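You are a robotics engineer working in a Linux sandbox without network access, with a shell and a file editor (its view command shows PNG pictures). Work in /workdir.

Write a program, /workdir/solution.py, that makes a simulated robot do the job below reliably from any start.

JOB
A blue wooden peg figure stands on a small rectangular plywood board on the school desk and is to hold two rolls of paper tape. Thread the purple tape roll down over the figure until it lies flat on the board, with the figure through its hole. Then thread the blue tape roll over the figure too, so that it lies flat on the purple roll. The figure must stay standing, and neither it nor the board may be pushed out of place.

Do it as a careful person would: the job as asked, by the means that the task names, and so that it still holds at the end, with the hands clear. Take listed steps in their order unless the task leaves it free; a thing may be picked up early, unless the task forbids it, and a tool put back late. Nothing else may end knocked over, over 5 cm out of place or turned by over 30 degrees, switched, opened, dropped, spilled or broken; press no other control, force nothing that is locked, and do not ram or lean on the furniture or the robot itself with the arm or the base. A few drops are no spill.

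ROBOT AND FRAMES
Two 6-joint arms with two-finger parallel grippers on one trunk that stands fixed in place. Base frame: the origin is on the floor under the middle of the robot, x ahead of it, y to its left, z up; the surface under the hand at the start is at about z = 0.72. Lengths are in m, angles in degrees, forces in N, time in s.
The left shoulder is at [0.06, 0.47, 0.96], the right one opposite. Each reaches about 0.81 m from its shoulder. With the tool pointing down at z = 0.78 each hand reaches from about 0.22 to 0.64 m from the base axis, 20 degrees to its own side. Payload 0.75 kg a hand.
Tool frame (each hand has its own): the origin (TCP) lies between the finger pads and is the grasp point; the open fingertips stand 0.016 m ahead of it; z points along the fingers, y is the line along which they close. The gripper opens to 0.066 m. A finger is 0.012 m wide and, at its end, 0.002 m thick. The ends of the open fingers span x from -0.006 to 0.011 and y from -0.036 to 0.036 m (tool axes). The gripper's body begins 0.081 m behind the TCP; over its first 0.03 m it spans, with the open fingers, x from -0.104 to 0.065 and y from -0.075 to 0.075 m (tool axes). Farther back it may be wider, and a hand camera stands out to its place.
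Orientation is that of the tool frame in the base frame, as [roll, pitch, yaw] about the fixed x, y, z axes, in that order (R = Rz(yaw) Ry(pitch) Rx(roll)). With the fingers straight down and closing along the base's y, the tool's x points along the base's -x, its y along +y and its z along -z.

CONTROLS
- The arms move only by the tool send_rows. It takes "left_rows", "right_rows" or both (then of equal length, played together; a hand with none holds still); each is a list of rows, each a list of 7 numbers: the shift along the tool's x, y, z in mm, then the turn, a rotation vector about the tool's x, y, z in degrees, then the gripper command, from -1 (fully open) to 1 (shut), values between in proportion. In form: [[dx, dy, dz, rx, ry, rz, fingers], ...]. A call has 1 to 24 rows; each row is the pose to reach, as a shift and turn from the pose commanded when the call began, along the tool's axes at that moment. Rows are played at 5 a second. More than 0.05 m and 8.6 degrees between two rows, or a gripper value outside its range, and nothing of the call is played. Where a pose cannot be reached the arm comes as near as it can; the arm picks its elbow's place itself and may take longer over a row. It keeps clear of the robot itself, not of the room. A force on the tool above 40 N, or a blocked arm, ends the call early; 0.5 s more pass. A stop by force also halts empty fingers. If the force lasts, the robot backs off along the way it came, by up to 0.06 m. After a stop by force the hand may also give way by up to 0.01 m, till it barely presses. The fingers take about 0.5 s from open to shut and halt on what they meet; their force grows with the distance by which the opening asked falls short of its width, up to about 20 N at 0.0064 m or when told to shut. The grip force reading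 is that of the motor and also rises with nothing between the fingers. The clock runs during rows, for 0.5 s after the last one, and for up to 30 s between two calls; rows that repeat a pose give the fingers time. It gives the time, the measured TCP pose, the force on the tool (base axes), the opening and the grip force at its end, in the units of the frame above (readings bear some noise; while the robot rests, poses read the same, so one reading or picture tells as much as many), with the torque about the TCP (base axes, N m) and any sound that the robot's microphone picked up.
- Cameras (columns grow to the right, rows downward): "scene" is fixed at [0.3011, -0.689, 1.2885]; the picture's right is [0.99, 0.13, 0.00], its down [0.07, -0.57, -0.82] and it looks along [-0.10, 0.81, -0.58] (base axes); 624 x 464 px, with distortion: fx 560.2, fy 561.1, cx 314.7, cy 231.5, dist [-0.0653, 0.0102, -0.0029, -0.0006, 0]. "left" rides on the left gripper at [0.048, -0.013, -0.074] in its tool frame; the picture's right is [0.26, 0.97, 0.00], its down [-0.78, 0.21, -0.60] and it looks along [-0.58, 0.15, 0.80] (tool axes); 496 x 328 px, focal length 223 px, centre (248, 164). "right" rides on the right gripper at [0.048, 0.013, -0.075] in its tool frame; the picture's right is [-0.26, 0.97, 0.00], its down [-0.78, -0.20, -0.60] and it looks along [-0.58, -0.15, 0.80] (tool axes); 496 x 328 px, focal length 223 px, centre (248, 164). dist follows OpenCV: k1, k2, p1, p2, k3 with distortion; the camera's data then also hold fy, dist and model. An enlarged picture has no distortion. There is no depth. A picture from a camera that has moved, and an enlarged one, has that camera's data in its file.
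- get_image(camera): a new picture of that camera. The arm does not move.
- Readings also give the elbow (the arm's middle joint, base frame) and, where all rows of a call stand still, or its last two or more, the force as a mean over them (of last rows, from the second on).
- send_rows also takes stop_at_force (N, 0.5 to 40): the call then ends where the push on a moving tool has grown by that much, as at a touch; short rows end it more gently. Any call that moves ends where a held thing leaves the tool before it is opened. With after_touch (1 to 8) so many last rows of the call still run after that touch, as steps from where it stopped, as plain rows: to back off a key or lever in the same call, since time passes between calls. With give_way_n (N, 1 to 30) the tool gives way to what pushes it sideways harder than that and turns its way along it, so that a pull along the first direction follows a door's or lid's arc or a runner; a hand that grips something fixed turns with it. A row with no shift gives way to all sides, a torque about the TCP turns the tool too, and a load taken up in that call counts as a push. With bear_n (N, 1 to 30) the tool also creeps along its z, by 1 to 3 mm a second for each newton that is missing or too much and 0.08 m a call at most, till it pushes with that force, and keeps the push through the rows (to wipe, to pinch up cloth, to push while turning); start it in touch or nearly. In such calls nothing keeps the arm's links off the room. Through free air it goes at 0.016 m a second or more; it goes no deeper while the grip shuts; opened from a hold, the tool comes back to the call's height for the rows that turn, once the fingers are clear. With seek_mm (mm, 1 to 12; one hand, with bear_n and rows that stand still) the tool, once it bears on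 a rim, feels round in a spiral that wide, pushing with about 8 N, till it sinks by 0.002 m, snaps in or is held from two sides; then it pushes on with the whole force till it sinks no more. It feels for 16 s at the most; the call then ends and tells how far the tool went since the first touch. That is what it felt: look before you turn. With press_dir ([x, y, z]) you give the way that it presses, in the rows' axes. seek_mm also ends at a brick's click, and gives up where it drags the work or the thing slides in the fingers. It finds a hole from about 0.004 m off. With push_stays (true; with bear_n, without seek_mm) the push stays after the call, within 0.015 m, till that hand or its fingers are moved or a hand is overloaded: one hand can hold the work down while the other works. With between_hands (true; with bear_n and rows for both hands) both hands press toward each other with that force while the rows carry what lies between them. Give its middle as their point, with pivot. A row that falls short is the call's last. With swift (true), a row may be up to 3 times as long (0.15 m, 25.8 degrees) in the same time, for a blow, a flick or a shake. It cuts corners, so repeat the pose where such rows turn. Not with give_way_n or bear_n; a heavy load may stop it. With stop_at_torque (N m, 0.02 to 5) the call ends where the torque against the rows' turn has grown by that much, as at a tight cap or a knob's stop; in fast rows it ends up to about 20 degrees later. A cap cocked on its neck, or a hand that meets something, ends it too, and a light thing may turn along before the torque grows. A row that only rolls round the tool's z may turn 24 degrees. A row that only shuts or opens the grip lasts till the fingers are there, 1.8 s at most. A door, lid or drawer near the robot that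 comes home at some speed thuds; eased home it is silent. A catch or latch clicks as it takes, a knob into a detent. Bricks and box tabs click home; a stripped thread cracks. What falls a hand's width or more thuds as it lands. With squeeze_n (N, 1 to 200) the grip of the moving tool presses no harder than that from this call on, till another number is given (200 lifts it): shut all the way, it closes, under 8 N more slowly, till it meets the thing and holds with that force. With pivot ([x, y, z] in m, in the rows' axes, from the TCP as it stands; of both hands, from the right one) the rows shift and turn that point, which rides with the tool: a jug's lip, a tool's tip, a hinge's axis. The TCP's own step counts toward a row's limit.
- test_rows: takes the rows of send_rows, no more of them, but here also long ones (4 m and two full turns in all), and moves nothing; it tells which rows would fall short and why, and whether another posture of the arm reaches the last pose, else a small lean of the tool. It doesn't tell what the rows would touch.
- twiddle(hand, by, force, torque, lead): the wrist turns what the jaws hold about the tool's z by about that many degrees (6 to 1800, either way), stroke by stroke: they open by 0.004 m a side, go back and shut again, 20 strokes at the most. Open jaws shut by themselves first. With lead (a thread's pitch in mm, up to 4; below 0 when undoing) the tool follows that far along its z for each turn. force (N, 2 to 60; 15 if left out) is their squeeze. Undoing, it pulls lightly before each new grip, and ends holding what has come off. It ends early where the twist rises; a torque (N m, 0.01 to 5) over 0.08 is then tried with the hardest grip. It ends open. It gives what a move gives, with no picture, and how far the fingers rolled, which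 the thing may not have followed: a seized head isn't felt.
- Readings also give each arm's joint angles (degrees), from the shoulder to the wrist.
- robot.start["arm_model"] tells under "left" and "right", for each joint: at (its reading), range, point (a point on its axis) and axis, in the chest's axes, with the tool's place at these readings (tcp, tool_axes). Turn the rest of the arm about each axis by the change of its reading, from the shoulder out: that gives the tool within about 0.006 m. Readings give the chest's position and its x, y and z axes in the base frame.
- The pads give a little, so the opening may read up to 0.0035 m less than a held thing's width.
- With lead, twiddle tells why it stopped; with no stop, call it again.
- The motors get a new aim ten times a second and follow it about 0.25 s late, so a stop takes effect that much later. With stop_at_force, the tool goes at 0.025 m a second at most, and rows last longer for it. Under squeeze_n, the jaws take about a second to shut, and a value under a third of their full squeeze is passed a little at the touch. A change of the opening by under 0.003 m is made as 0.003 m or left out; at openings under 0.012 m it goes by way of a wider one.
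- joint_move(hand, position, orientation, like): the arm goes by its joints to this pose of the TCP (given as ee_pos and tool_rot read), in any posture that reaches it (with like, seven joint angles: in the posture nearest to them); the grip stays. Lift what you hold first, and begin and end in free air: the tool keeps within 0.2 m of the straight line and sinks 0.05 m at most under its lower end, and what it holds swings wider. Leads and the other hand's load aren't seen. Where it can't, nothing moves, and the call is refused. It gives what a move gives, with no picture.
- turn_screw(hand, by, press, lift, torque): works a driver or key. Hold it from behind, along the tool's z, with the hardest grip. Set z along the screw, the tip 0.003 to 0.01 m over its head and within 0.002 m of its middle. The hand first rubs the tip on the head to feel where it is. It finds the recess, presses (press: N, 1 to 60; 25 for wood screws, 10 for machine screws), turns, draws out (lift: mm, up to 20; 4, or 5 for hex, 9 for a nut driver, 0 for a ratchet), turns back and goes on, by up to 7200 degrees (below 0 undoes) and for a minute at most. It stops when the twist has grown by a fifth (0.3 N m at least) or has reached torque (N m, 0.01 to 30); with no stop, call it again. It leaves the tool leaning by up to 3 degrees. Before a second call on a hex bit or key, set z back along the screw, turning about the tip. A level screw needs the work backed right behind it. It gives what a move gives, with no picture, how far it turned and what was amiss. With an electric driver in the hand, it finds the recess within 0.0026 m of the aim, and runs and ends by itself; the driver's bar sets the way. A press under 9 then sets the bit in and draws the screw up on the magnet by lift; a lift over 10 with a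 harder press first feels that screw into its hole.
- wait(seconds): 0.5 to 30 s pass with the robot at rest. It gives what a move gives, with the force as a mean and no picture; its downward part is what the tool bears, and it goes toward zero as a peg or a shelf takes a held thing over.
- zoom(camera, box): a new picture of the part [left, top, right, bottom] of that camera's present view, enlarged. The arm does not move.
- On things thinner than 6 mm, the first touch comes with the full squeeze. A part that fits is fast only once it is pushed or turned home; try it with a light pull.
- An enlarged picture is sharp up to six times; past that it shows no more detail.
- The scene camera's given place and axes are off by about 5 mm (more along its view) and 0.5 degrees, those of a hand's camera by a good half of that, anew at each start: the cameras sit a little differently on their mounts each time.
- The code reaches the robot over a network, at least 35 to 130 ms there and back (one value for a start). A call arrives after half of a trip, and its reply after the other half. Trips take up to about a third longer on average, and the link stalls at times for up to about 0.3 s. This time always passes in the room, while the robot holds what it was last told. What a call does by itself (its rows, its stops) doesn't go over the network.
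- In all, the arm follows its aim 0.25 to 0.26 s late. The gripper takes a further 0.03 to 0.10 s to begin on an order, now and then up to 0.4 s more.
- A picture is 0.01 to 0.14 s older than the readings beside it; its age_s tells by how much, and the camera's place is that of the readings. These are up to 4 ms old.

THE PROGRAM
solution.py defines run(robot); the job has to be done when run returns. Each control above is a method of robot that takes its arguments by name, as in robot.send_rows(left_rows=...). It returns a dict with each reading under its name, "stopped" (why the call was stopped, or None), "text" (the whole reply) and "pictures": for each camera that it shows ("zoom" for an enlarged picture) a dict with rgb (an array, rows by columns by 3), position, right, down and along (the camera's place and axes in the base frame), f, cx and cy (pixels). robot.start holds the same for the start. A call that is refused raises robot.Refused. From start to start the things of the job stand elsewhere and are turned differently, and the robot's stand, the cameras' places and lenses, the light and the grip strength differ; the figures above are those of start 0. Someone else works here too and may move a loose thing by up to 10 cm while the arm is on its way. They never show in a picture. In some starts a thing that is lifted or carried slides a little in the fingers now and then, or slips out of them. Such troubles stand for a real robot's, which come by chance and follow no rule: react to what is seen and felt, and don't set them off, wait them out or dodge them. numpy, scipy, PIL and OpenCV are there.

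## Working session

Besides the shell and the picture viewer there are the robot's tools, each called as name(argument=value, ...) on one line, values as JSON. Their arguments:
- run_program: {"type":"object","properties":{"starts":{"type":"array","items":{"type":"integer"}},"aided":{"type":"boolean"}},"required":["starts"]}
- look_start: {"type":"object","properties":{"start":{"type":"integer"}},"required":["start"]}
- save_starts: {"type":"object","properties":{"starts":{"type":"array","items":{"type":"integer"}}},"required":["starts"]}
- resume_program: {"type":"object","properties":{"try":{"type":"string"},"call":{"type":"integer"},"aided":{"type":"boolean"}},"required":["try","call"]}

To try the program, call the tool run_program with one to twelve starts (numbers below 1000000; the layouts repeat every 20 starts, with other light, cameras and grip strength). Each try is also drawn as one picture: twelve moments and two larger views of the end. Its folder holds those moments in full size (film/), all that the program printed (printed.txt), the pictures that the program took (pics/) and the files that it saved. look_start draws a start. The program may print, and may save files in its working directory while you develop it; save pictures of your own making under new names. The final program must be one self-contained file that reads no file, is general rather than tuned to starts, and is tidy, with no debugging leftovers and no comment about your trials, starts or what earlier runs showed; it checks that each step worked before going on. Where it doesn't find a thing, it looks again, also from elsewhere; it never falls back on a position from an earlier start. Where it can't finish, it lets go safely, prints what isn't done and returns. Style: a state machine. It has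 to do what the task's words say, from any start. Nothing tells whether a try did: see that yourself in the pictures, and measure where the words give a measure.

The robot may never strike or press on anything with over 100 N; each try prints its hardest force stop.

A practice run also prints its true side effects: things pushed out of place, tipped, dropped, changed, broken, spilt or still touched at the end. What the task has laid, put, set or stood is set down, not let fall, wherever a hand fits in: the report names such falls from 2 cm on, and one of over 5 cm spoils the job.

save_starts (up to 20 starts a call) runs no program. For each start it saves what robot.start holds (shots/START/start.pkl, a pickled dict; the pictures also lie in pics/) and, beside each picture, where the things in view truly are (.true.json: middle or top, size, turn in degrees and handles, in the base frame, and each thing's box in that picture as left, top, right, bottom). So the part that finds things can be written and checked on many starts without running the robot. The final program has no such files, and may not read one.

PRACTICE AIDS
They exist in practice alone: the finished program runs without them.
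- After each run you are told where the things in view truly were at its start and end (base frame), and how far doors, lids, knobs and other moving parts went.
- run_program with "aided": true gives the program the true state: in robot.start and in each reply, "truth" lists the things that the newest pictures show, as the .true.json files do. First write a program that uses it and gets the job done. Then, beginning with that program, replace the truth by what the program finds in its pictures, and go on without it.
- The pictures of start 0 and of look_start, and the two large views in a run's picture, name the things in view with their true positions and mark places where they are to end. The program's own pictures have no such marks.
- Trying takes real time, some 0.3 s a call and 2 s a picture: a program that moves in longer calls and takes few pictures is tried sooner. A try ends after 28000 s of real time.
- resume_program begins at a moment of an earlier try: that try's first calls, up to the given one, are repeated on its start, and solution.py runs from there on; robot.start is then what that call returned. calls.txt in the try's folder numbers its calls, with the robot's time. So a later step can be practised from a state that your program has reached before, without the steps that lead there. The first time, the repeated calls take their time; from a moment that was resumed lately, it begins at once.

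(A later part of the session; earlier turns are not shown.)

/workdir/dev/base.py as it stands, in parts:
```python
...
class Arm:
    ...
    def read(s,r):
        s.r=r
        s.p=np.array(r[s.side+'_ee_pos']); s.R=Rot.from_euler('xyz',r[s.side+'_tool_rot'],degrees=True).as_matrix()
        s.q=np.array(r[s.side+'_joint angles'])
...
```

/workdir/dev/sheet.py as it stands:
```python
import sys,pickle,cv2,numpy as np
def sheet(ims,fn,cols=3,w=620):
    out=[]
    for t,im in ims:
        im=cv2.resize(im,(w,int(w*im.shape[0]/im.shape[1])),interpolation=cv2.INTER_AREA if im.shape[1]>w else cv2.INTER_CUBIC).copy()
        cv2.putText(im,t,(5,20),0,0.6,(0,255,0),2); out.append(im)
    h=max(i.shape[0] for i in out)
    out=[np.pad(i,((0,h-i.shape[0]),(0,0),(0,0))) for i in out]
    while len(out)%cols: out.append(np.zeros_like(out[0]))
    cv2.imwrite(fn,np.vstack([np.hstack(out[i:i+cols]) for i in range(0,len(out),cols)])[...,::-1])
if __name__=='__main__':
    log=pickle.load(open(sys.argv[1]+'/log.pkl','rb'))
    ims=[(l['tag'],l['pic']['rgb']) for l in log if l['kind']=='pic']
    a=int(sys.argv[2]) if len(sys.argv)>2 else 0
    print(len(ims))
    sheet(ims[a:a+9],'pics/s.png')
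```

View /workdir/pics/s.png

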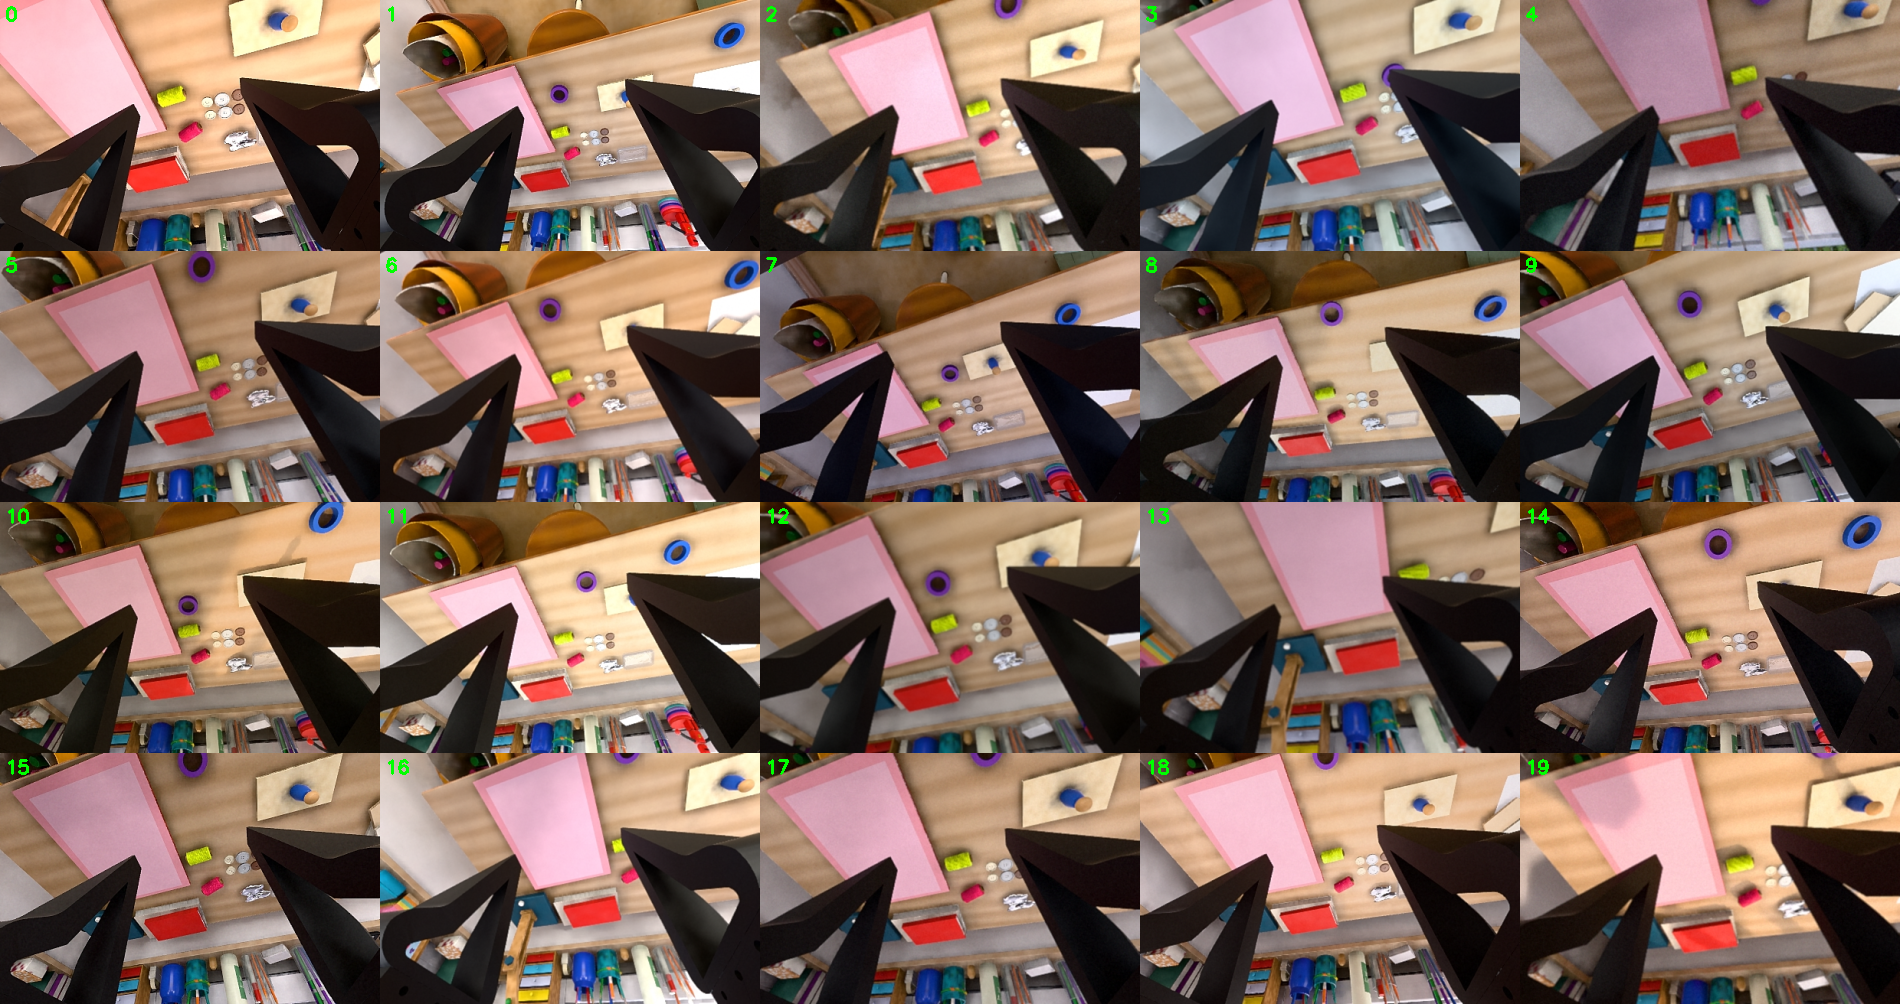

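```bash
cd /workdir; python - <<'E'
import pickle,numpy as np,cv2,sys
sys.path.insert(0,'dev')
from sheet import sheet
from scipy.spatial.transform import Rotation as Rot
ims=[]
for i,c in [(0,'right'),(4,'right'),(7,'right'),(0,'left'),(4,'left'),(13,'left')]:
    s=pickle.load(open(f'shots/{i}/start.pkl','rb'))
    p=s['pictures'][c]; R=Rot.from_euler('xyz',s[c+'_tool_rot'],degrees=True).as_matrix()
    im=(255*(p['rgb'][80:200,130:370]/255.)**0.6).astype(np.uint8); im=cv2.resize(im,None,fx=4,fy=4,interpolation=cv2.INTER_CUBIC)
    for y in (-.033,.033):
        for x in (-.006,0,.006):
            d=R@[x,y,.016]+s[c+'_ee_pos']-p['position']
            u=p['cx']+p['f']*(d@p['right'])/(d@p['along']);v=p['cy']+p['f']*(d@p['down'])/(d@p['along'])
            cv2.circle(im,(int((u-130)*4),int((v-80)*4)),3,(255,0,0) if x>0 else (0,255,0),-1)
    ims.append((f'{i}{c}',im))
sheet(ims,'pics/s.png',cols=2,w=900)
E
```

```text
(no output)
```

View /workdir/pics/s.png

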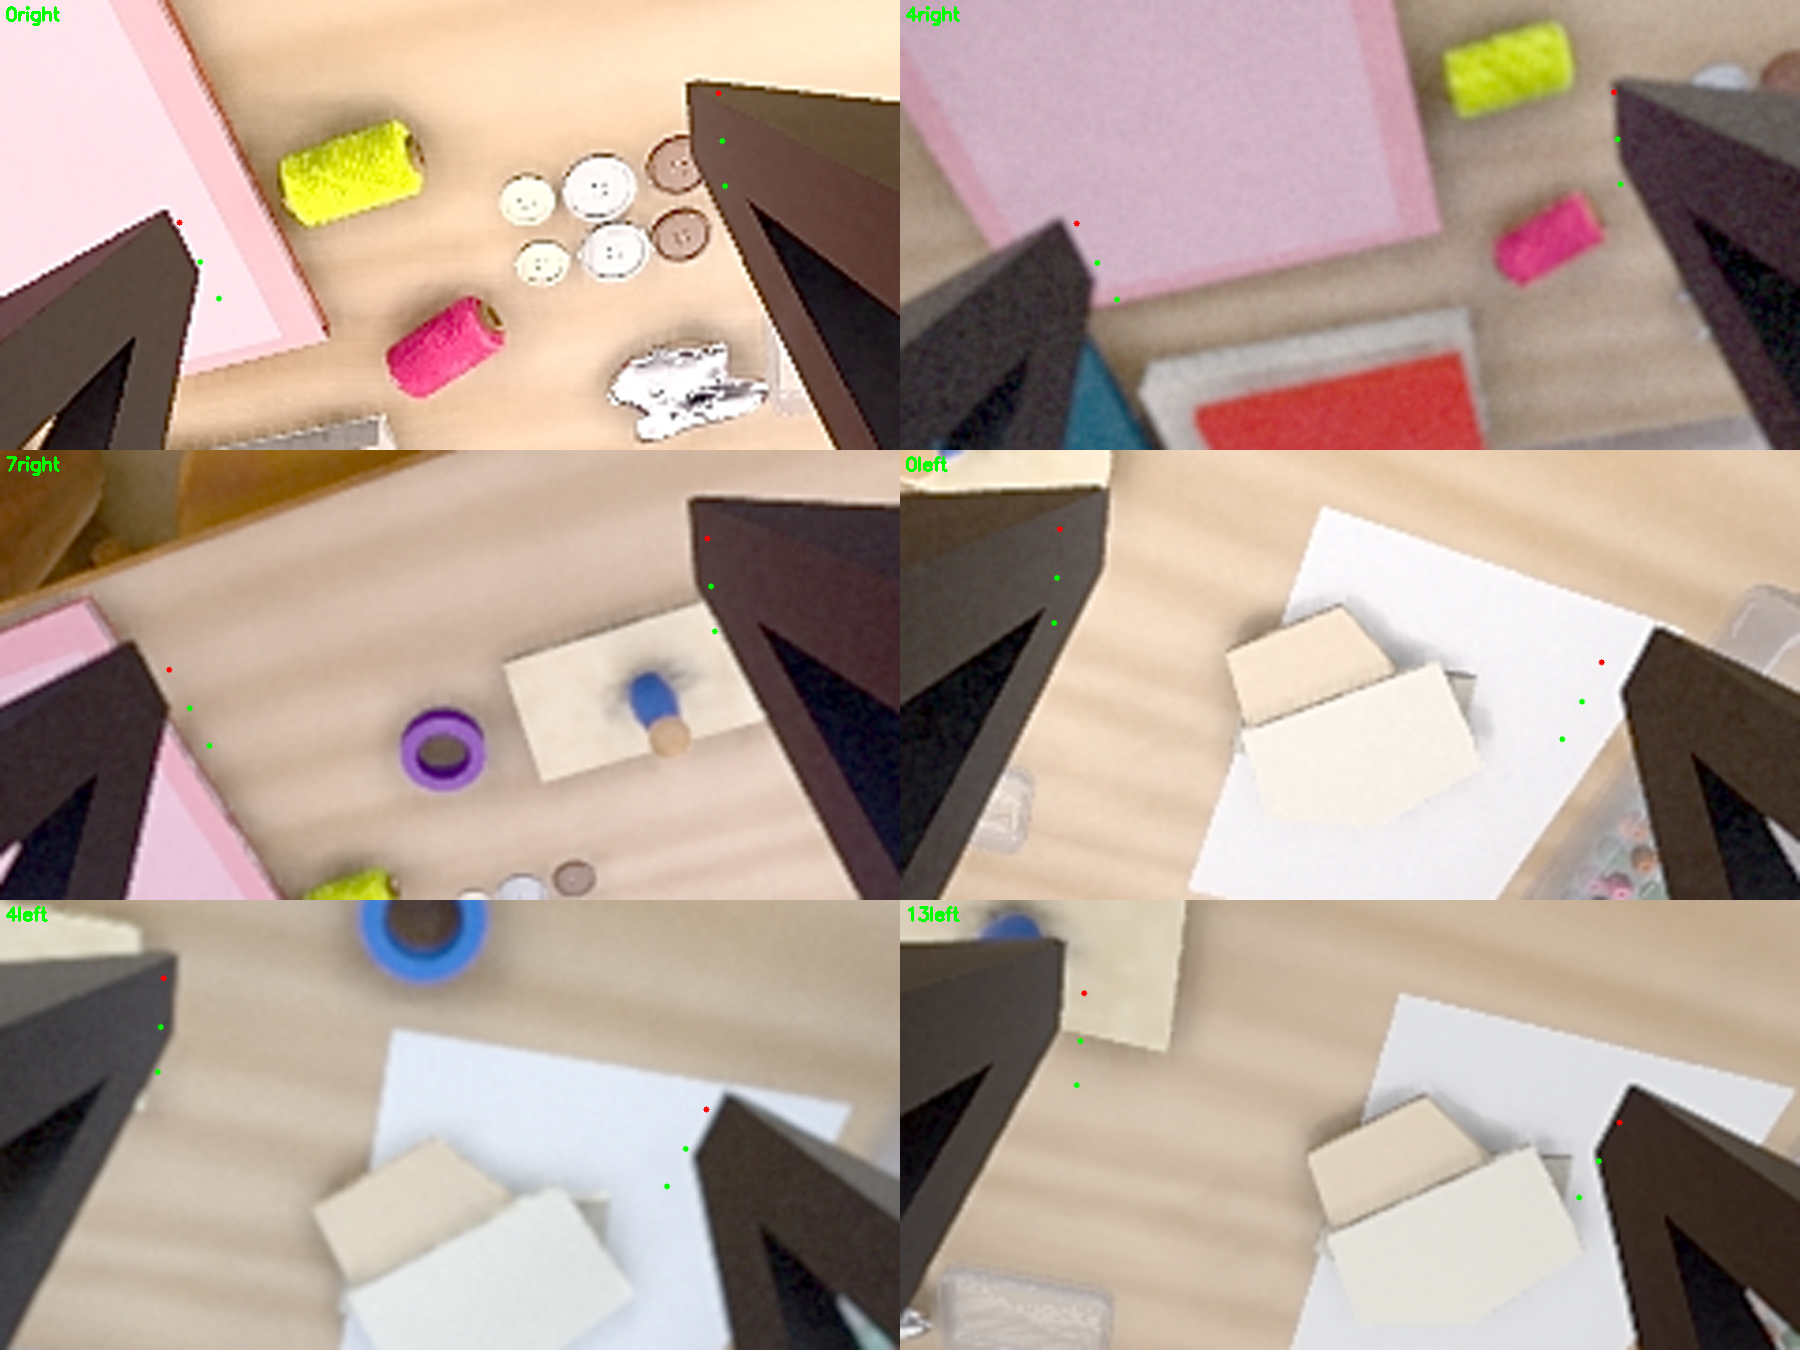

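```bash
cd /workdir; cat > dev/tips.py <<'E'
import pickle,numpy as np,cv2,sys
from scipy.spatial.transform import Rotation as Rot
from scipy.optimize import least_squares
np.set_printoptions(precision=2,suppress=True,linewidth=200)
res={}
for i in range(20):
  s=pickle.load(open(f'shots/{i}/start.pkl','rb'))
  for c in ('right','left'):
    p=s['pictures'][c]; R=Rot.from_euler('xyz',s[c+'_tool_rot'],degrees=True).as_matrix()
    cam=R.T@(p['position']-s[c+'_ee_pos']); A=np.array([p['right'],p['down'],p['along']])@R
    def proj(x):
        d=A@(np.array(x)-cam); return np.array([p['cx'],p['cy']])+p['f']*d[:2]/d[2]
    def ray(uv): return A.T@np.r_[(uv-[p['cx'],p['cy']])/p['f'],1]
    g=cv2.resize(p['rgb'].max(2),None,fx=4,fy=4,interpolation=cv2.INTER_CUBIC)
    m=(g<105).astype(np.uint8); m=cv2.morphologyEx(m,cv2.MORPH_OPEN,np.ones((3,3)))
    cs,_=cv2.findContours(m,cv2.RETR_LIST,cv2.CHAIN_APPROX_NONE)
    for y in (-1,1):
        t=proj([.003,y*.033,.016])
        cc=max(cs,key=lambda k:(np.linalg.norm(k[:,0]/4-t,axis=1)<40).sum()*(len(k)>800))[:,0].astype(float)
        cc=(cc+.5)/4
        k=np.argmin(np.linalg.norm(cc-t,axis=1)); cc=np.roll(cc,170-k,0)[:340]
        best=None
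        def line(P):
            mu=P.mean(0); u,sv,vt=np.linalg.svd(P-mu,full_matrices=False); return mu,vt[0],sv[1]**2
        for a in range(60,240,3):
            for b in range(a+45,min(a+100,290),3):
                L=[line(cc[:a-4]),line(cc[a+4:b-4]),line(cc[b+4:])]; e=sum(l[2] for l in L)
                if best is None or e<best[0]: best=(e,L)
        e,L=best
        if e/340>0.06: continue
        def X(l,m): 
            t=np.linalg.solve(np.c_[l[1],-m[1]],m[0]-l[0]); return l[0]+t[0]*l[1]
        P=[X(L[0],L[1]),X(L[1],L[2])]; far=[L[0][0],L[2][0]]
        if P[0][1]>P[1][1]: P=P[::-1];far=far[::-1]
        far=[a+(b-a)/np.linalg.norm(b-a)*30 for a,b in zip(P,far)]
        def hit(uv,ax,val):
            r=ray(uv); return (cam+r*(val-cam[ax])/r[ax])*1000
        a=hit(P[0],2,.016);b=hit(P[1],2,.016)
        res.setdefault((c,y),[]).append(np.r_[a[:2],b[:2],(hit(far[0],2,.016)-a)[:2],(hit(far[1],2,.016)-b)[:2]])
for k,v in res.items():
    v=np.array(v); print(k,len(v),v.mean(0),v.std(0))
E
python dev/tips.py
```

```text
('right', -1) 17 [  8.71 -33.14  -1.11 -33.17  -3.79 -15.73 -16.53 -11.07] [1.87 1.74 1.74 1.75 0.36 0.19 0.36 0.34]
('left', -1) 15 [  9.6  -32.63  -0.73 -32.58  -4.08 -11.95 -15.6   -5.45] [1.36 2.14 1.64 2.17 0.36 0.09 0.29 0.31]
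('left', 1) 19 [  8.8   34.24  -1.16  34.38  -3.64  15.83 -16.59  11.26] [2.04 2.85 1.98 2.86 0.41 0.3  0.45 0.53]
('right', 1) 13 [  9.26  32.81  -0.9   32.74  -4.13  11.96 -15.6    5.5 ] [2.01 1.88 1.94 1.87 0.49 0.13 0.39 0.35]
```

```bash
cd /workdir; cat > dev/p1.py <<'E'
"""Threads the purple and then the blue tape roll over the standing peg figure.

The scene camera finds the things roughly. Everything that needs millimetres is measured in the
hand camera, by fitting the outlines of the roll and of the figure, because the arm's own readings
are several millimetres and degrees off. The job itself is the state machine in class Job.
"""
from collections import namedtuple

import cv2
import numpy as np
from scipy.spatial.transform import Rotation

# Sizes in metres.
DESK_Z = 0.72
BOARD_THICKNESS = 0.008
ROLL_RADIUS, HOLE_RADIUS, ROLL_HEIGHT = 0.0239, 0.0157, 0.015
BODY_PROFILE = np.array([(0.0, 0.0110), (0.021, 0.0129), (0.037, 0.0088), (0.041, 0.005)])  # height, radius
HEAD_HEIGHT, HEAD_RADIUS = 0.050, 0.0105
FIGURE_HEIGHT = HEAD_HEIGHT + HEAD_RADIUS
UP = np.array([0.0, 0.0, 1.0])

Pose = namedtuple("Pose", "point axis")  # a roll's middle or the figure's foot, and its axis


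# ---------------------------------------------------------------------------------- geometry

def unit(v):
    return v / np.maximum(np.linalg.norm(v, axis=-1, keepdims=True), 1e-12)


def turn(vector):
    return Rotation.from_rotvec(vector).as_matrix()


def turn_vector(matrix):
    return Rotation.from_matrix(matrix).as_rotvec()


def turn_between(a, b):
    """The smallest rotation that takes direction a to direction b."""
    normal = np.cross(a, b)
    return turn(unit(normal) * np.arctan2(np.linalg.norm(normal), a @ b))


def degrees_between(a, b):
    return float(np.degrees(np.arccos(np.clip(a @ b, -1, 1))))


def circle(centre, axis, radius, count=72):
    frame = turn_between(UP, axis)
    angles = np.linspace(0, 2 * np.pi, count, endpoint=False)[:, None]
    return centre + radius * (np.cos(angles) * frame[:, 0] + np.sin(angles) * frame[:, 1])


def along_and_across(pose, points):
    offset = points - pose.point
    along = offset @ pose.axis
    return along, np.linalg.norm(offset - along[..., None] * pose.axis, axis=-1)


# ------------------------------------------------------------------------------------ vision

class View:
    """A picture with its camera."""

    def __init__(self, picture, shift=0.0):
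        self.rgb = np.asarray(picture["rgb"], np.uint8)
        self.smooth = cv2.GaussianBlur(self.rgb.astype(np.float32), (0, 0), 0.8)
        self.size = np.array(self.rgb.shape[1::-1])
        self.origin = np.array(picture["position"], float) + shift
        self.axes = Rotation.from_matrix([picture[k] for k in ("right", "down", "along")]).as_matrix()
        self.focal = np.array([picture["f"], picture.get("fy", picture["f"])], float)
        self.centre = np.array([picture["cx"], picture["cy"]], float) - 0.5
        self.dist = np.array(picture.get("dist", np.zeros(5)), float)

    def project(self, points):
        local = (points - self.origin) @ self.axes.T
        x, y = np.moveaxis(local[..., :2] / np.maximum(local[..., 2:], 1e-3), -1, 0)
        k1, k2, p1, p2, k3 = self.dist
        r2 = np.minimum(x * x + y * y, 2.0)
        gain = 1 + r2 * (k1 + r2 * (k2 + r2 * k3))
        bent = np.stack([x * gain + 2 * p1 * x * y + p2 * (r2 + 2 * x * x),
                         y * gain + 2 * p2 * x * y + p1 * (r2 + 2 * y * y)], -1)
        return bent * self.focal + self.centre

    def ray(self, pixel):
        bent = ((np.asarray(pixel, float) - self.centre) / self.focal).reshape(1, 1, 2)
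        return unit(np.append(cv2.undistortPoints(bent, np.eye(3), self.dist), 1.0) @ self.axes)

    def on_level(self, pixel, z):
        """Where the pixel's ray meets the level plane at height z, or None."""
        ray = self.ray(pixel)
        if ray[2] > -0.1 or self.origin[2] <= z:
            return None
        return self.origin + ray * (z - self.origin[2]) / ray[2]

    def pixels_per_metre(self, point):
        return self.focal[0] / max((point - self.origin) @ self.axes[2], 0.02)

    def contains(self, pixels, margin=0):
        return np.all((pixels >= margin) & (pixels <= self.size - 1 - margin), axis=-1)

    def sample(self, pixels):
        pixels = pixels.astype(np.float32)
        return cv2.remap(self.smooth, pixels[..., 0], pixels[..., 1], cv2.INTER_LINEAR,
                         borderMode=cv2.BORDER_REPLICATE)

    def hull_mask(self, points):
        mask = np.zeros(self.rgb.shape[:2], np.uint8)
        pixels = np.clip(self.project(points), -4000, 4000)
        cv2.fillConvexPoly(mask, cv2.convexHull(np.round(pixels * 16).astype(np.int32)), 1, shift=4)
        return mask > 0


def has_colour(rgb, colour):
    red, green, blue = rgb[..., 0], rgb[..., 1], rgb[..., 2]
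    if colour == "purple":
        return (blue - green > 0.33 * blue + 8) & (red - green > 0.3 * (blue - green)) & (red < 1.1 * blue)
    if colour == "blue":
        return (blue - red > 0.4 * blue + 14) & (green > red - 0.05 * blue) & (green < 0.8 * blue)
    return (red > 50) & (red > 1.2 * blue) & (red > green)  # bare wood


Outline = namedtuple("Outline", "points normals colour border")  # border: the colour ends here


def hull_outline(view, points, colour, count=90):
    """Evenly spaced points on the outline of a convex solid, with outward normals in the picture."""
    pixels = view.project(points)
    order = cv2.convexHull(pixels.astype(np.float32), returnPoints=False)[:, 0]
    order = np.append(order, order[0])
    steps = np.diff(pixels[order], axis=0)
    length = np.append(0, np.cumsum(np.linalg.norm(steps, axis=1)))
    spots = (np.arange(count) + 0.5) * length[-1] / count
    spaced = np.stack([np.interp(spots, length, points[order, k]) for k in range(3)], 1)
    tangents = unit(steps[np.clip(np.searchsorted(length, spots) - 1, 0, len(steps) - 1)])
    return Outline(spaced, tangents[:, ::-1] * (1, -1), colour, np.ones(count, bool))


def circle_normals(view, points):
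    pixels = view.project(points)
    normals = unit(np.roll(pixels, 1, 0) - np.roll(pixels, -1, 0))[:, ::-1] * (1, -1)
    return normals * np.sign(np.sum(normals * (pixels - pixels.mean(0))))


class Roll:
    """The shape of a tape roll."""
    middle = 0.0

    def __init__(self, colour):
        self.colour = colour

    def contains(self, pose, points, margin=0.0):
        along, across = along_and_across(pose, points)
        return ((abs(along) < ROLL_HEIGHT / 2 + margin) & (across < ROLL_RADIUS + margin)
                & (across > HOLE_RADIUS - margin))

    def rims(self, view, pose, radius):
        """The rim that faces the camera, and the other one."""
        half = pose.axis * ROLL_HEIGHT / 2 * np.sign((view.origin - pose.point) @ pose.axis + 1e-9)
        return circle(pose.point + half, pose.axis, radius), circle(pose.point - half, pose.axis, radius)

    def mask(self, view, pose):
        near, far = self.rims(view, pose, HOLE_RADIUS)
        hole = view.hull_mask(near) & view.hull_mask(far)
        return view.hull_mask(np.vstack(self.rims(view, pose, ROLL_RADIUS))) & ~hole

    coloured_mask = mask

    def outlines(self, view, pose):
        outer = self.rims(view, pose, ROLL_RADIUS)
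        near, far = self.rims(view, pose, HOLE_RADIUS)

        def seen_through(points, rim):
            contour = view.project(rim).astype(np.float32)
            return np.array([cv2.pointPolygonTest(contour, tuple(p), False) > 0 for p in view.project(points)])

        spokes = outer[0] - outer[0].mean(0)
        crease = np.sum(unit(spokes) * unit(view.origin - outer[0]), 1) > 0.25
        in_sight = seen_through(far, near)
        return [hull_outline(view, np.vstack(outer), self.colour),
                Outline(outer[0][crease], circle_normals(view, outer[0])[crease], self.colour,
                        np.zeros(crease.sum(), bool)),
                Outline(near, -circle_normals(view, near), self.colour, seen_through(near, far)),
                Outline(far[in_sight], -circle_normals(view, far)[in_sight], self.colour,
                        np.ones(in_sight.sum(), bool))]


class Figure:
    """The shape of the peg figure: a blue body of revolution under a wooden ball."""
    colour = "blue"
    middle = 0.018

    def contains(self, pose, points, margin=0.0):
        along, across = along_and_across(pose, points)
        body = (along > 0) & (along < BODY_PROFILE[-1, 0]) & (across < np.interp(along, *BODY_PROFILE.T) + margin)
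        return body | (np.hypot(along - HEAD_HEIGHT, across) < HEAD_RADIUS + margin)

    def body(self, pose):
        return np.vstack([circle(pose.point + height * pose.axis, pose.axis, radius)
                          for height, radius in BODY_PROFILE])

    def head(self, view, pose):
        centre = pose.point + HEAD_HEIGHT * pose.axis
        sight = view.origin - centre
        ratio = min(HEAD_RADIUS / np.linalg.norm(sight), 0.9)
        return circle(centre + sight * ratio ** 2, unit(sight), HEAD_RADIUS * np.sqrt(1 - ratio ** 2), 48)

    def mask(self, view, pose):
        return view.hull_mask(self.body(pose)) | view.hull_mask(self.head(view, pose))

    def coloured_mask(self, view, pose):
        return view.hull_mask(self.body(pose)) & ~view.hull_mask(self.head(view, pose))

    def outlines(self, view, pose):
        head = self.head(view, pose)
        return [hull_outline(view, self.body(pose), self.colour),
                Outline(head, circle_normals(view, head), "wood", np.zeros(len(head), bool))]


def hidden(view, points, shape, pose, margin):
    """Which of the points the shape hides from the camera."""
    ways = np.arange(0.0, 0.08, 0.001)[:, None, None] * unit(view.origin - points)
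    return shape.contains(pose, points + ways, margin).any(0)


def edge_offsets(view, pixels, normals, outline, reach, by_colour):
    """How far along each normal the edge lies in the picture, in pixels; NaN where none is seen."""
    pad = 3
    steps = np.arange(-reach - pad, reach + pad + 1, dtype=float)
    line = pixels[:, None] + steps[None, :, None] * normals[:, None]
    sideways = (normals[:, ::-1] * (1, -1))[:, None]
    profile = np.mean([view.sample(line + k * sideways) for k in (-1, 0, 1)], axis=0)
    own = has_colour(profile, outline.colour)
    inner, outer = own[:, :-2 * pad], own[:, 2 * pad:]
    slope = np.linalg.norm(profile[:, 2:] - profile[:, :-2], axis=2) / 2
    strength = slope[:, pad - 1:1 - pad]
    peak = (strength >= slope[:, pad - 2:-pad]) & (strength >= slope[:, pad:len(steps) - pad]) & inner
    if by_colour:
        peak &= ~outer & outline.border[:, None]
    places = steps[pad:-pad]
    score = np.where(peak & (strength > 3), np.sqrt(strength) * np.exp(-(places / reach) ** 2), 0)
    best, rows = score.argmax(1), np.arange(len(pixels))
    before, at, after = (slope[rows, best + pad - 1 + k] for k in (-1, 0, 1))
    offset = places[best] + 0.5 * (after - before) / np.maximum(2 * at - before - after, 1e-6)
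    return np.where(score[rows, best] > 0, offset, np.nan)


Fit = namedtuple("Fit", "pose support overlap")


def fit_shape(view, shape, guess, others=(), spread=(0.02, 0.02, 0.02), tilt_spread=6.0, search=0.008):
    """Fits the shape's outlines to the picture, beginning at and leaning on a guess.

    others are (shape, pose) pairs that may hide it. Returns the pose, the share of the outline that
    lies on edges, and how well the shape covers its colour in the picture.
    """
    pose = guess
    scale = view.pixels_per_metre(guess.point)
    noise = max(0.5, 0.00015 * scale)
    prior = np.append(1 / np.array(spread), np.full(3, 1 / np.radians(tilt_spread)))
    wide = max(4, int(search * scale))
    support = 0.0
    for reach, by_colour in ((wide, True), (wide, True), (max(4, wide // 2), True), (4, False), (3, False)):
        rows, offsets, expected = [], [], 0
        for outline in shape.outlines(view, pose):
            usable = view.contains(view.project(outline.points), 4)
            usable &= ~hidden(view, outline.points, shape, pose, -0.0007)
            for other, place in others:
                usable &= ~hidden(view, outline.points, other, place, 0.001)
            if not usable.any():
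                continue
            points, normals = outline.points[usable], outline.normals[usable]
            seen = Outline(points, normals, outline.colour, outline.border[usable])
            pixels = view.project(points)
            shift = np.stack([np.sum((view.project(points + step) - pixels) * normals, 1)
                              for step in np.eye(3) * 1e-5], 1) / 1e-5
            rows.append(np.hstack([shift, np.cross(points - pose.point, shift)]))
            offsets.append(edge_offsets(view, pixels, normals, seen, reach, by_colour))
            expected += len(points)
        if expected < 20:
            return Fit(pose, 0.0, 0.0)
        rows, offsets = np.vstack(rows), np.concatenate(offsets)
        rows, offsets = rows[np.isfinite(offsets)], offsets[np.isfinite(offsets)]
        drift = np.append(guess.point - pose.point, turn_vector(turn_between(pose.axis, guess.axis)))
        step = np.zeros(6)
        for width in np.geomspace(reach, 1.5 * noise if not by_colour else max(1.5 * noise, reach / 5), 5):
            # Neighbouring edge points share their errors, so each counts for a ninth.
            weights = 1 / (1 + ((offsets - rows @ step) / width) ** 2) ** 2 / (3 * noise) ** 2
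            step = np.linalg.solve(rows.T @ (rows * weights[:, None]) + np.diag(prior ** 2),
                                   rows.T @ (weights * offsets) + prior ** 2 * drift)
        pose = Pose(pose.point + step[:3], unit(turn(step[3:]) @ pose.axis))
        support = np.sum(abs(offsets - rows @ step) < 2 * noise) / expected
    return Fit(pose, support, overlap(view, shape, pose, others))


def overlap(view, shape, pose, others=()):
    """Intersection over union of the shape's coloured part and that colour close around it."""
    drawn = shape.coloured_mask(view, pose)
    width = 2 * int(np.clip(0.004 * view.pixels_per_metre(pose.point), 2, 20)) + 1
    region = cv2.dilate(drawn.astype(np.uint8), np.ones((width, width), np.uint8)) > 0
    for other, place in others:
        region &= ~other.mask(view, place)
    seen = has_colour(view.smooth, shape.colour)
    return np.sum(drawn & seen & region) / max(np.sum((drawn | seen) & region), 30)


def fingertip_shift(view, position, axes, side):
    """How far the hand camera truly sits from its given place (tool axes), from the open fingertips."""
    dark = cv2.resize(view.smooth.max(2), None, fx=2, fy=2, interpolation=cv2.INTER_CUBIC)
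    dark = np.clip((100 - dark) / 25, -1, 1)
    rows, offsets = [], []
    for sign in (-1, 1):
        wedge = np.array(NEAR_FINGER if (sign > 0) == (side == "right") else FAR_FINGER) * (0.001, 0.001 * sign)
        points = position + np.column_stack([wedge, np.full(4, FINGER_REACH)]) @ axes.T
        tip = points[1:3].mean(0)
        middle = np.round(2 * view.project(tip) + 0.5).astype(int)
        half, slack = 44, 48
        drawn = np.zeros((2 * half + 1,) * 2, np.uint8)
        corners = 2 * view.project(points) + 0.5 - middle + half
        cv2.fillPoly(drawn, [np.round(corners * 16).astype(np.int32)], 1, shift=4)
        band = cv2.morphologyEx(drawn, cv2.MORPH_GRADIENT, np.ones((11, 11), np.uint8))
        band &= cv2.circle(np.zeros_like(drawn), (half, half), half, 1, -1)
        inside, outside = band & drawn, band & (1 - drawn)
        template = (inside / inside.sum() - outside / outside.sum()).astype(np.float32) / 2
        left, top = middle - half - slack
        span = 2 * (half + slack) + 1
        _, score, _, place = cv2.minMaxLoc(cv2.matchTemplate(dark[top:top + span, left:left + span],
                                                             template, cv2.TM_CCORR))
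        if score < 0.75:
            return None
        offsets.append((np.array(place) - slack) / 2)
        rows.append(np.stack([view.project(tip - step) - view.project(tip) for step in axes.T * 1e-4], 1) / 1e-4)
    rows, offsets = np.vstack(rows), np.concatenate(offsets)
    shift = np.linalg.lstsq(rows, offsets, rcond=None)[0]
    return shift if np.abs(rows @ shift - offsets).max() < 2.5 else None


FINGER_REACH = 0.016
# The open fingertips' outlines as the hand camera sees them (tool x, y in mm, at the fingers' reach).
FAR_FINGER = [(5.4, 48.9), (9.1, 33.1), (-1.0, 33.1), (-17.5, 44.2)]
NEAR_FINGER = [(5.0, 45.0), (9.1, 33.1), (-1.0, 33.1), (-16.6, 38.6)]

E
cat > dev/dbg.py <<'E'
import sys; sys.path.insert(0,'dev')
from sheet import sheet
def draw(view,items,zoom=2):
    import cv2,numpy as np
    from p1 import hidden
    im=cv2.resize(view.rgb,None,fx=zoom,fy=zoom,interpolation=cv2.INTER_CUBIC)
    for shape,pose in items:
        for o in shape.outlines(view,pose):
            if not len(o.points): continue
            h=hidden(view,o.points,shape,pose,-0.0007)
            for s2,p2 in items:
                if s2 is not shape: h|=hidden(view,o.points,s2,p2,0.001)
            for (u,v),n in zip(view.project(o.points)[~h],o.normals[~h]):
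                a=((u+.5)*zoom-.5,(v+.5)*zoom-.5)
                cv2.circle(im,(int(a[0]*16),int(a[1]*16)),20,(0,255,0),-1,cv2.LINE_AA,4)
    return im
E
cat > dev/t1.py <<'E'
import sys,pickle,time; sys.path.insert(0,'dev')
from p1 import *
from dbg import *
np.set_printoptions(precision=2,suppress=True,linewidth=200)
for i in range(0,20):
  s=pickle.load(open(f'shots/{i}/start.pkl','rb'));o=[]
  for c in ('right','left'):
    R=Rotation.from_euler('xyz',s[c+'_tool_rot'],degrees=True).as_matrix()
    d=fingertip_shift(View(s['pictures'][c]),np.array(s[c+'_ee_pos']),R,c); o.append(None if d is None else d*1000)
  print(i,*o)
log=pickle.load(open('runs/003_start0/log.pkl','rb'))
ims=[]
for l in log:
    if l['kind']!='pic': continue
    v=View(l['pic'])
    if 'z' not in l['tag']: 
        d=fingertip_shift(v,l['p'],l['R'],'right'); print('tip',d*1000)
    v=View(l['pic'],l['R']@d)
    if l['tag'].startswith('roll'): sh=Roll('purple'); tr=np.array([.29,-.221,.7275])
    else: sh=Figure(); tr=np.array([.41,-.11,.728])
    t=time.time()
    f=fit_shape(v,sh,Pose(tr,UP),search=0.015); f=fit_shape(v,sh,Pose(f.pose.point,UP))
    print(l['tag'],(f.pose.point-tr)*1000,np.degrees(f.pose.axis[:2]),f.support,f.overlap,time.time()-t)
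    ims.append((l['tag'],draw(v,[(sh,f.pose)],3)[:480,400:1100]))
sheet(ims,'pics/s.png',cols=3,w=620)
E
python dev/t1.py
```

```text
0 [ 2.71  2.57 -2.81] [-3.02 -4.64 -0.71]
1 [ 4.09  0.27 -1.41] [-0.59 -1.88  1.87]
2 [ 3.49  1.69 -0.05] [-4.76  1.01  4.08]
3 None [0.78 0.84 0.12]
4 [0.85 0.6  1.48] [ 0.07 -1.39 -0.14]
5 [-2.74 -5.05  3.41] [ 0.7   1.   -2.38]
6 [ 1.12 -0.73  1.15] None
7 [-2.73  1.86  0.84] [ 0.25 -0.72 -4.84]
8 [ 2.83 -0.8  -1.19] [1.61 3.19 0.25]
9 [-0.07  0.02  1.3 ] [-3.76 -2.65  9.71]
10 [-0.02  1.85  0.8 ] [1.01 0.83 3.37]
11 [-3.36 -1.39  3.17] [ 1.36  1.63 -1.63]
12 [-6.05 -1.5   2.59] [ 3.91 -1.71 -0.83]
13 None None
14 [ 3.93  3.38 -1.76] [-3.32  0.77  4.9 ]
15 [-0.19 -1.21 -0.29] [ 5.97 -1.23 -2.31]
16 [ 2.64  0.39 -4.12] [ 0.45  0.7  -0.27]
17 [-0.32  1.02  3.08] [-1.64 -0.7   2.27]
18 [-1.87  3.24  0.21] [ 0.9  -1.43  3.93]
19 [-1.42 -2.96  2.98] [ 1.42 -3.26 -3.8 ]Traceback (most recent call last):
  File "/workdir/dev/t1.py", line 17, in <module>
    d=fingertip_shift(v,l['p'],l['R'],'right'); print('tip',d*1000)
                                                            ~^~~~~
TypeError: unsupported operand type(s) for *: 'NoneType' and 'int'
```

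View /workdir/pics/s.png

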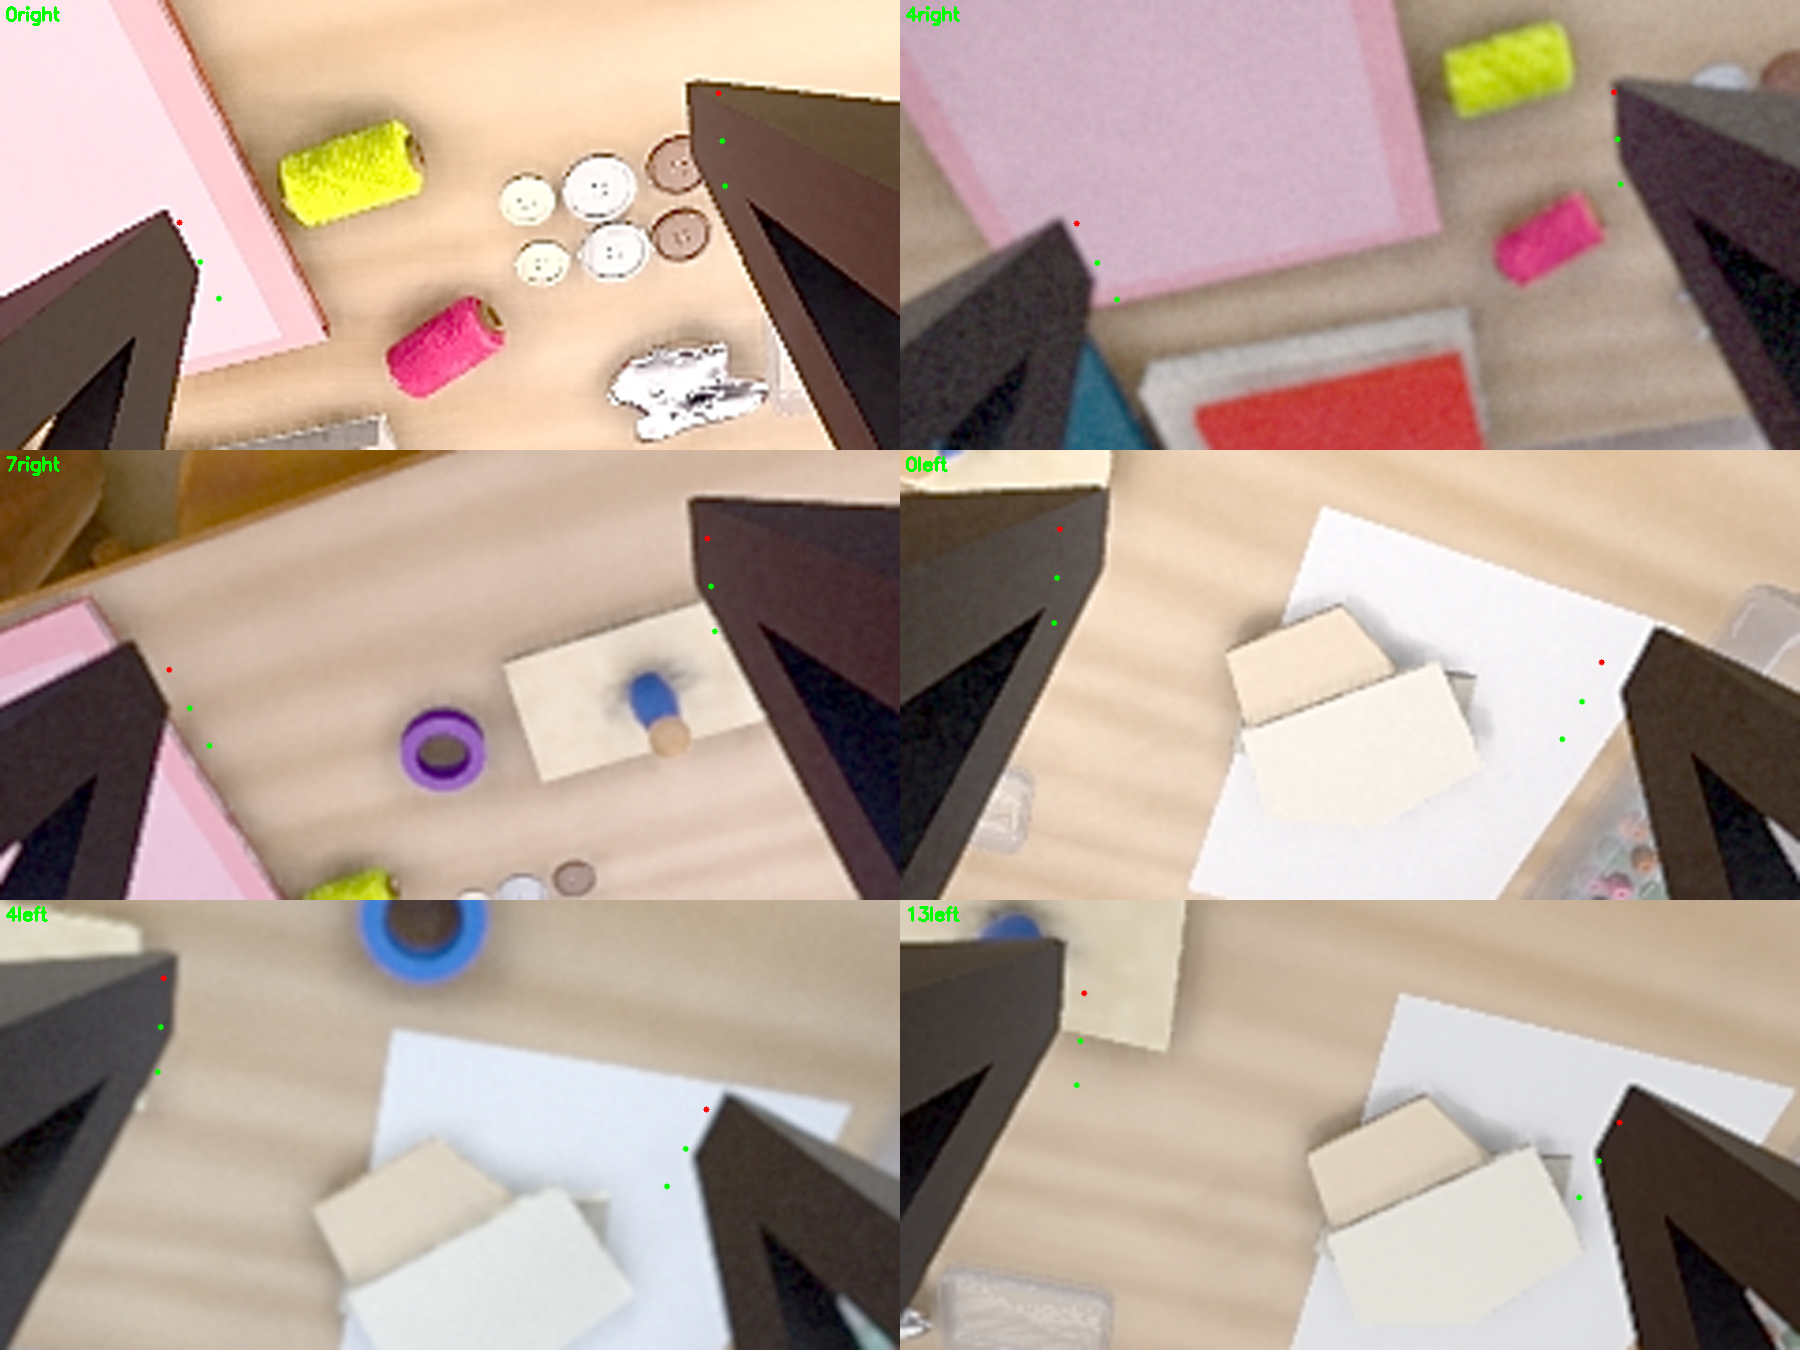

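```bash
cd /workdir; python - <<'E'
s=open('dev/p1.py').read()
a=s.index('def fingertip_shift'); b=s.index('FINGER_REACH = 0.016')
s=s[:a]+'''def fingertip_shift(view, position, axes, side):
    """How far the hand camera truly sits from its given place (tool axes), from the open fingertips."""
    light = cv2.resize(view.smooth.max(2), None, fx=2, fy=2, interpolation=cv2.INTER_CUBIC)
    half, slack = 44, 48
    rows, offsets = [], []
    for sign in (-1, 1):
        wedge = np.array(NEAR_FINGER if (sign > 0) == (side == "right") else FAR_FINGER) * (0.001, 0.001 * sign)
        points = position + np.column_stack([wedge, np.full(4, FINGER_REACH)]) @ axes.T
        tip = points[1:3].mean(0)
        middle = np.round(2 * view.project(tip) + 0.5).astype(int)
        drawn = np.zeros((2 * half + 1,) * 2, np.uint8)
        corners = 2 * view.project(points) + 0.5 - middle + half
        cv2.fillPoly(drawn, [np.round(corners * 16).astype(np.int32)], 1, shift=4)
        band = cv2.morphologyEx(drawn, cv2.MORPH_GRADIENT, np.ones((11, 11), np.uint8))
        band &= cv2.circle(np.zeros_like(drawn), (half, half), half, 1, -1)
        left, top = middle - half - slack
        window = light[top:top + 2 * (half + slack) + 1, left:left + 2 * (half + slack) + 1]
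        inside, outside = (cv2.matchTemplate(window, (part / part.sum()).astype(np.float32), cv2.TM_CCORR)
                           for part in (band & drawn, band & (1 - drawn)))
        column, row = cv2.minMaxLoc(outside - inside)[3]
        if inside[row, column] > 0.55 * outside[row, column]:
            return None
        offsets.append((np.array([column, row]) - slack) / 2)
        rows.append(np.stack([view.project(tip - step) - view.project(tip) for step in axes.T * 1e-4], 1) / 1e-4)
    rows, offsets = np.vstack(rows), np.concatenate(offsets)
    shift = np.linalg.lstsq(rows, offsets, rcond=None)[0]
    return shift if np.abs(rows @ shift - offsets).max() < 2.5 else None


'''+s[b:]
open('dev/p1.py','w').write(s)
E
python dev/t1.py
```

```text
0 [ 2.79  2.56 -3.69] [-2.86 -4.66 -1.31]
1 [ 4.17  0.27 -2.29] [-0.47 -2.01  1.59]
2 [ 3.47  2.01 -1.19] [-4.45  0.95  3.47]
3 [-3.52 -2.24  3.21] [ 0.84  0.71 -0.31]
4 [0.69 0.44 1.63] [-0.05 -1.36 -0.14]
5 [-2.8  -4.95  2.98] [ 0.7   1.   -2.38]
6 [ 1.24 -0.72  0.4 ] [-5.03 -2.34  9.79]
7 [-2.62  2.    0.56] [ 0.36 -0.86 -5.13]
8 [ 2.77 -0.7  -1.61] [ 1.85  3.02 -0.79]
9 [-0.2  -0.01  1.3 ] [-3.59 -2.68  9.1 ]
10 [ 0.25  2.02 -0.09] [1.28 0.57 1.76]
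11 [-3.17 -1.25  1.99] [ 1.53  1.48 -2.8 ]
12 [-6.19 -1.42  2.3 ] [ 3.93 -1.83 -1.4 ]
13 [ 1.93  0.01 -2.79] [-3.47  1.93  1.18]
14 [ 3.86  3.48 -2.19] [-3.07  0.61  3.85]
15 [-0.23 -1.22 -0.43] [ 5.95 -1.33 -2.6 ]
16 [ 2.63  0.38 -4.87] [ 0.58  0.68 -1.02]
17 [-0.2   1.03  2.34] [-1.51 -0.71  1.52]
18 [-1.81  3.36 -0.97] [ 1.08 -1.58  2.76]
19 [-1.4  -2.87  1.66] [ 1.6  -3.39 -4.97]
tip [ 2.33  2.02 -3.48]
roll0.12 [ 0.08 -2.61 -1.29] [-0.23 -0.2 ] 0.951048951048951 0.9177511712649662 0.0339813232421875
tip [ 2.27  1.91 -3.07]
roll0.06 [ 0.46 -2.31 -1.08] [-0.03  0.43] 0.9669811320754716 0.9170027594990448 0.03754019737243652
tip [ 2.21  2.   -3.48]
roll0.03 [ 0.37 -1.87 -0.99] [-0.02  0.42] 0.9859154929577465 0.926792578973759 0.03739118576049805
roll z [ 0.36 -1.96 -0.96] [0.   0.32] 0.9947089947089947 0.9650073693719393 0.039597272872924805
tip [ 2.38  2.04 -3.34]
fig0.15 [ 2.16 -1.12 -8.36] [0.03 0.01] 0.8857142857142857 0.0 0.02202892303466797
tip [ 2.32  2.25 -3.32]
fig0.1 [ -1.18   4.25 -21.11] [-4.13 -0.2 ] 0.28 0.33766233766233766 0.02314019203186035
tip [ 2.23  1.88 -3.93]
fig0.07 [  8.24   3.33 -24.49] [ 2.6  -2.07] 0.2905982905982906 0.6384552177485621 0.022950172424316406
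fig z [ 2.37 -0.71 -3.99] [-0.26 -0.29] 0.75 0.19607843137254902 0.0217740535736084
```

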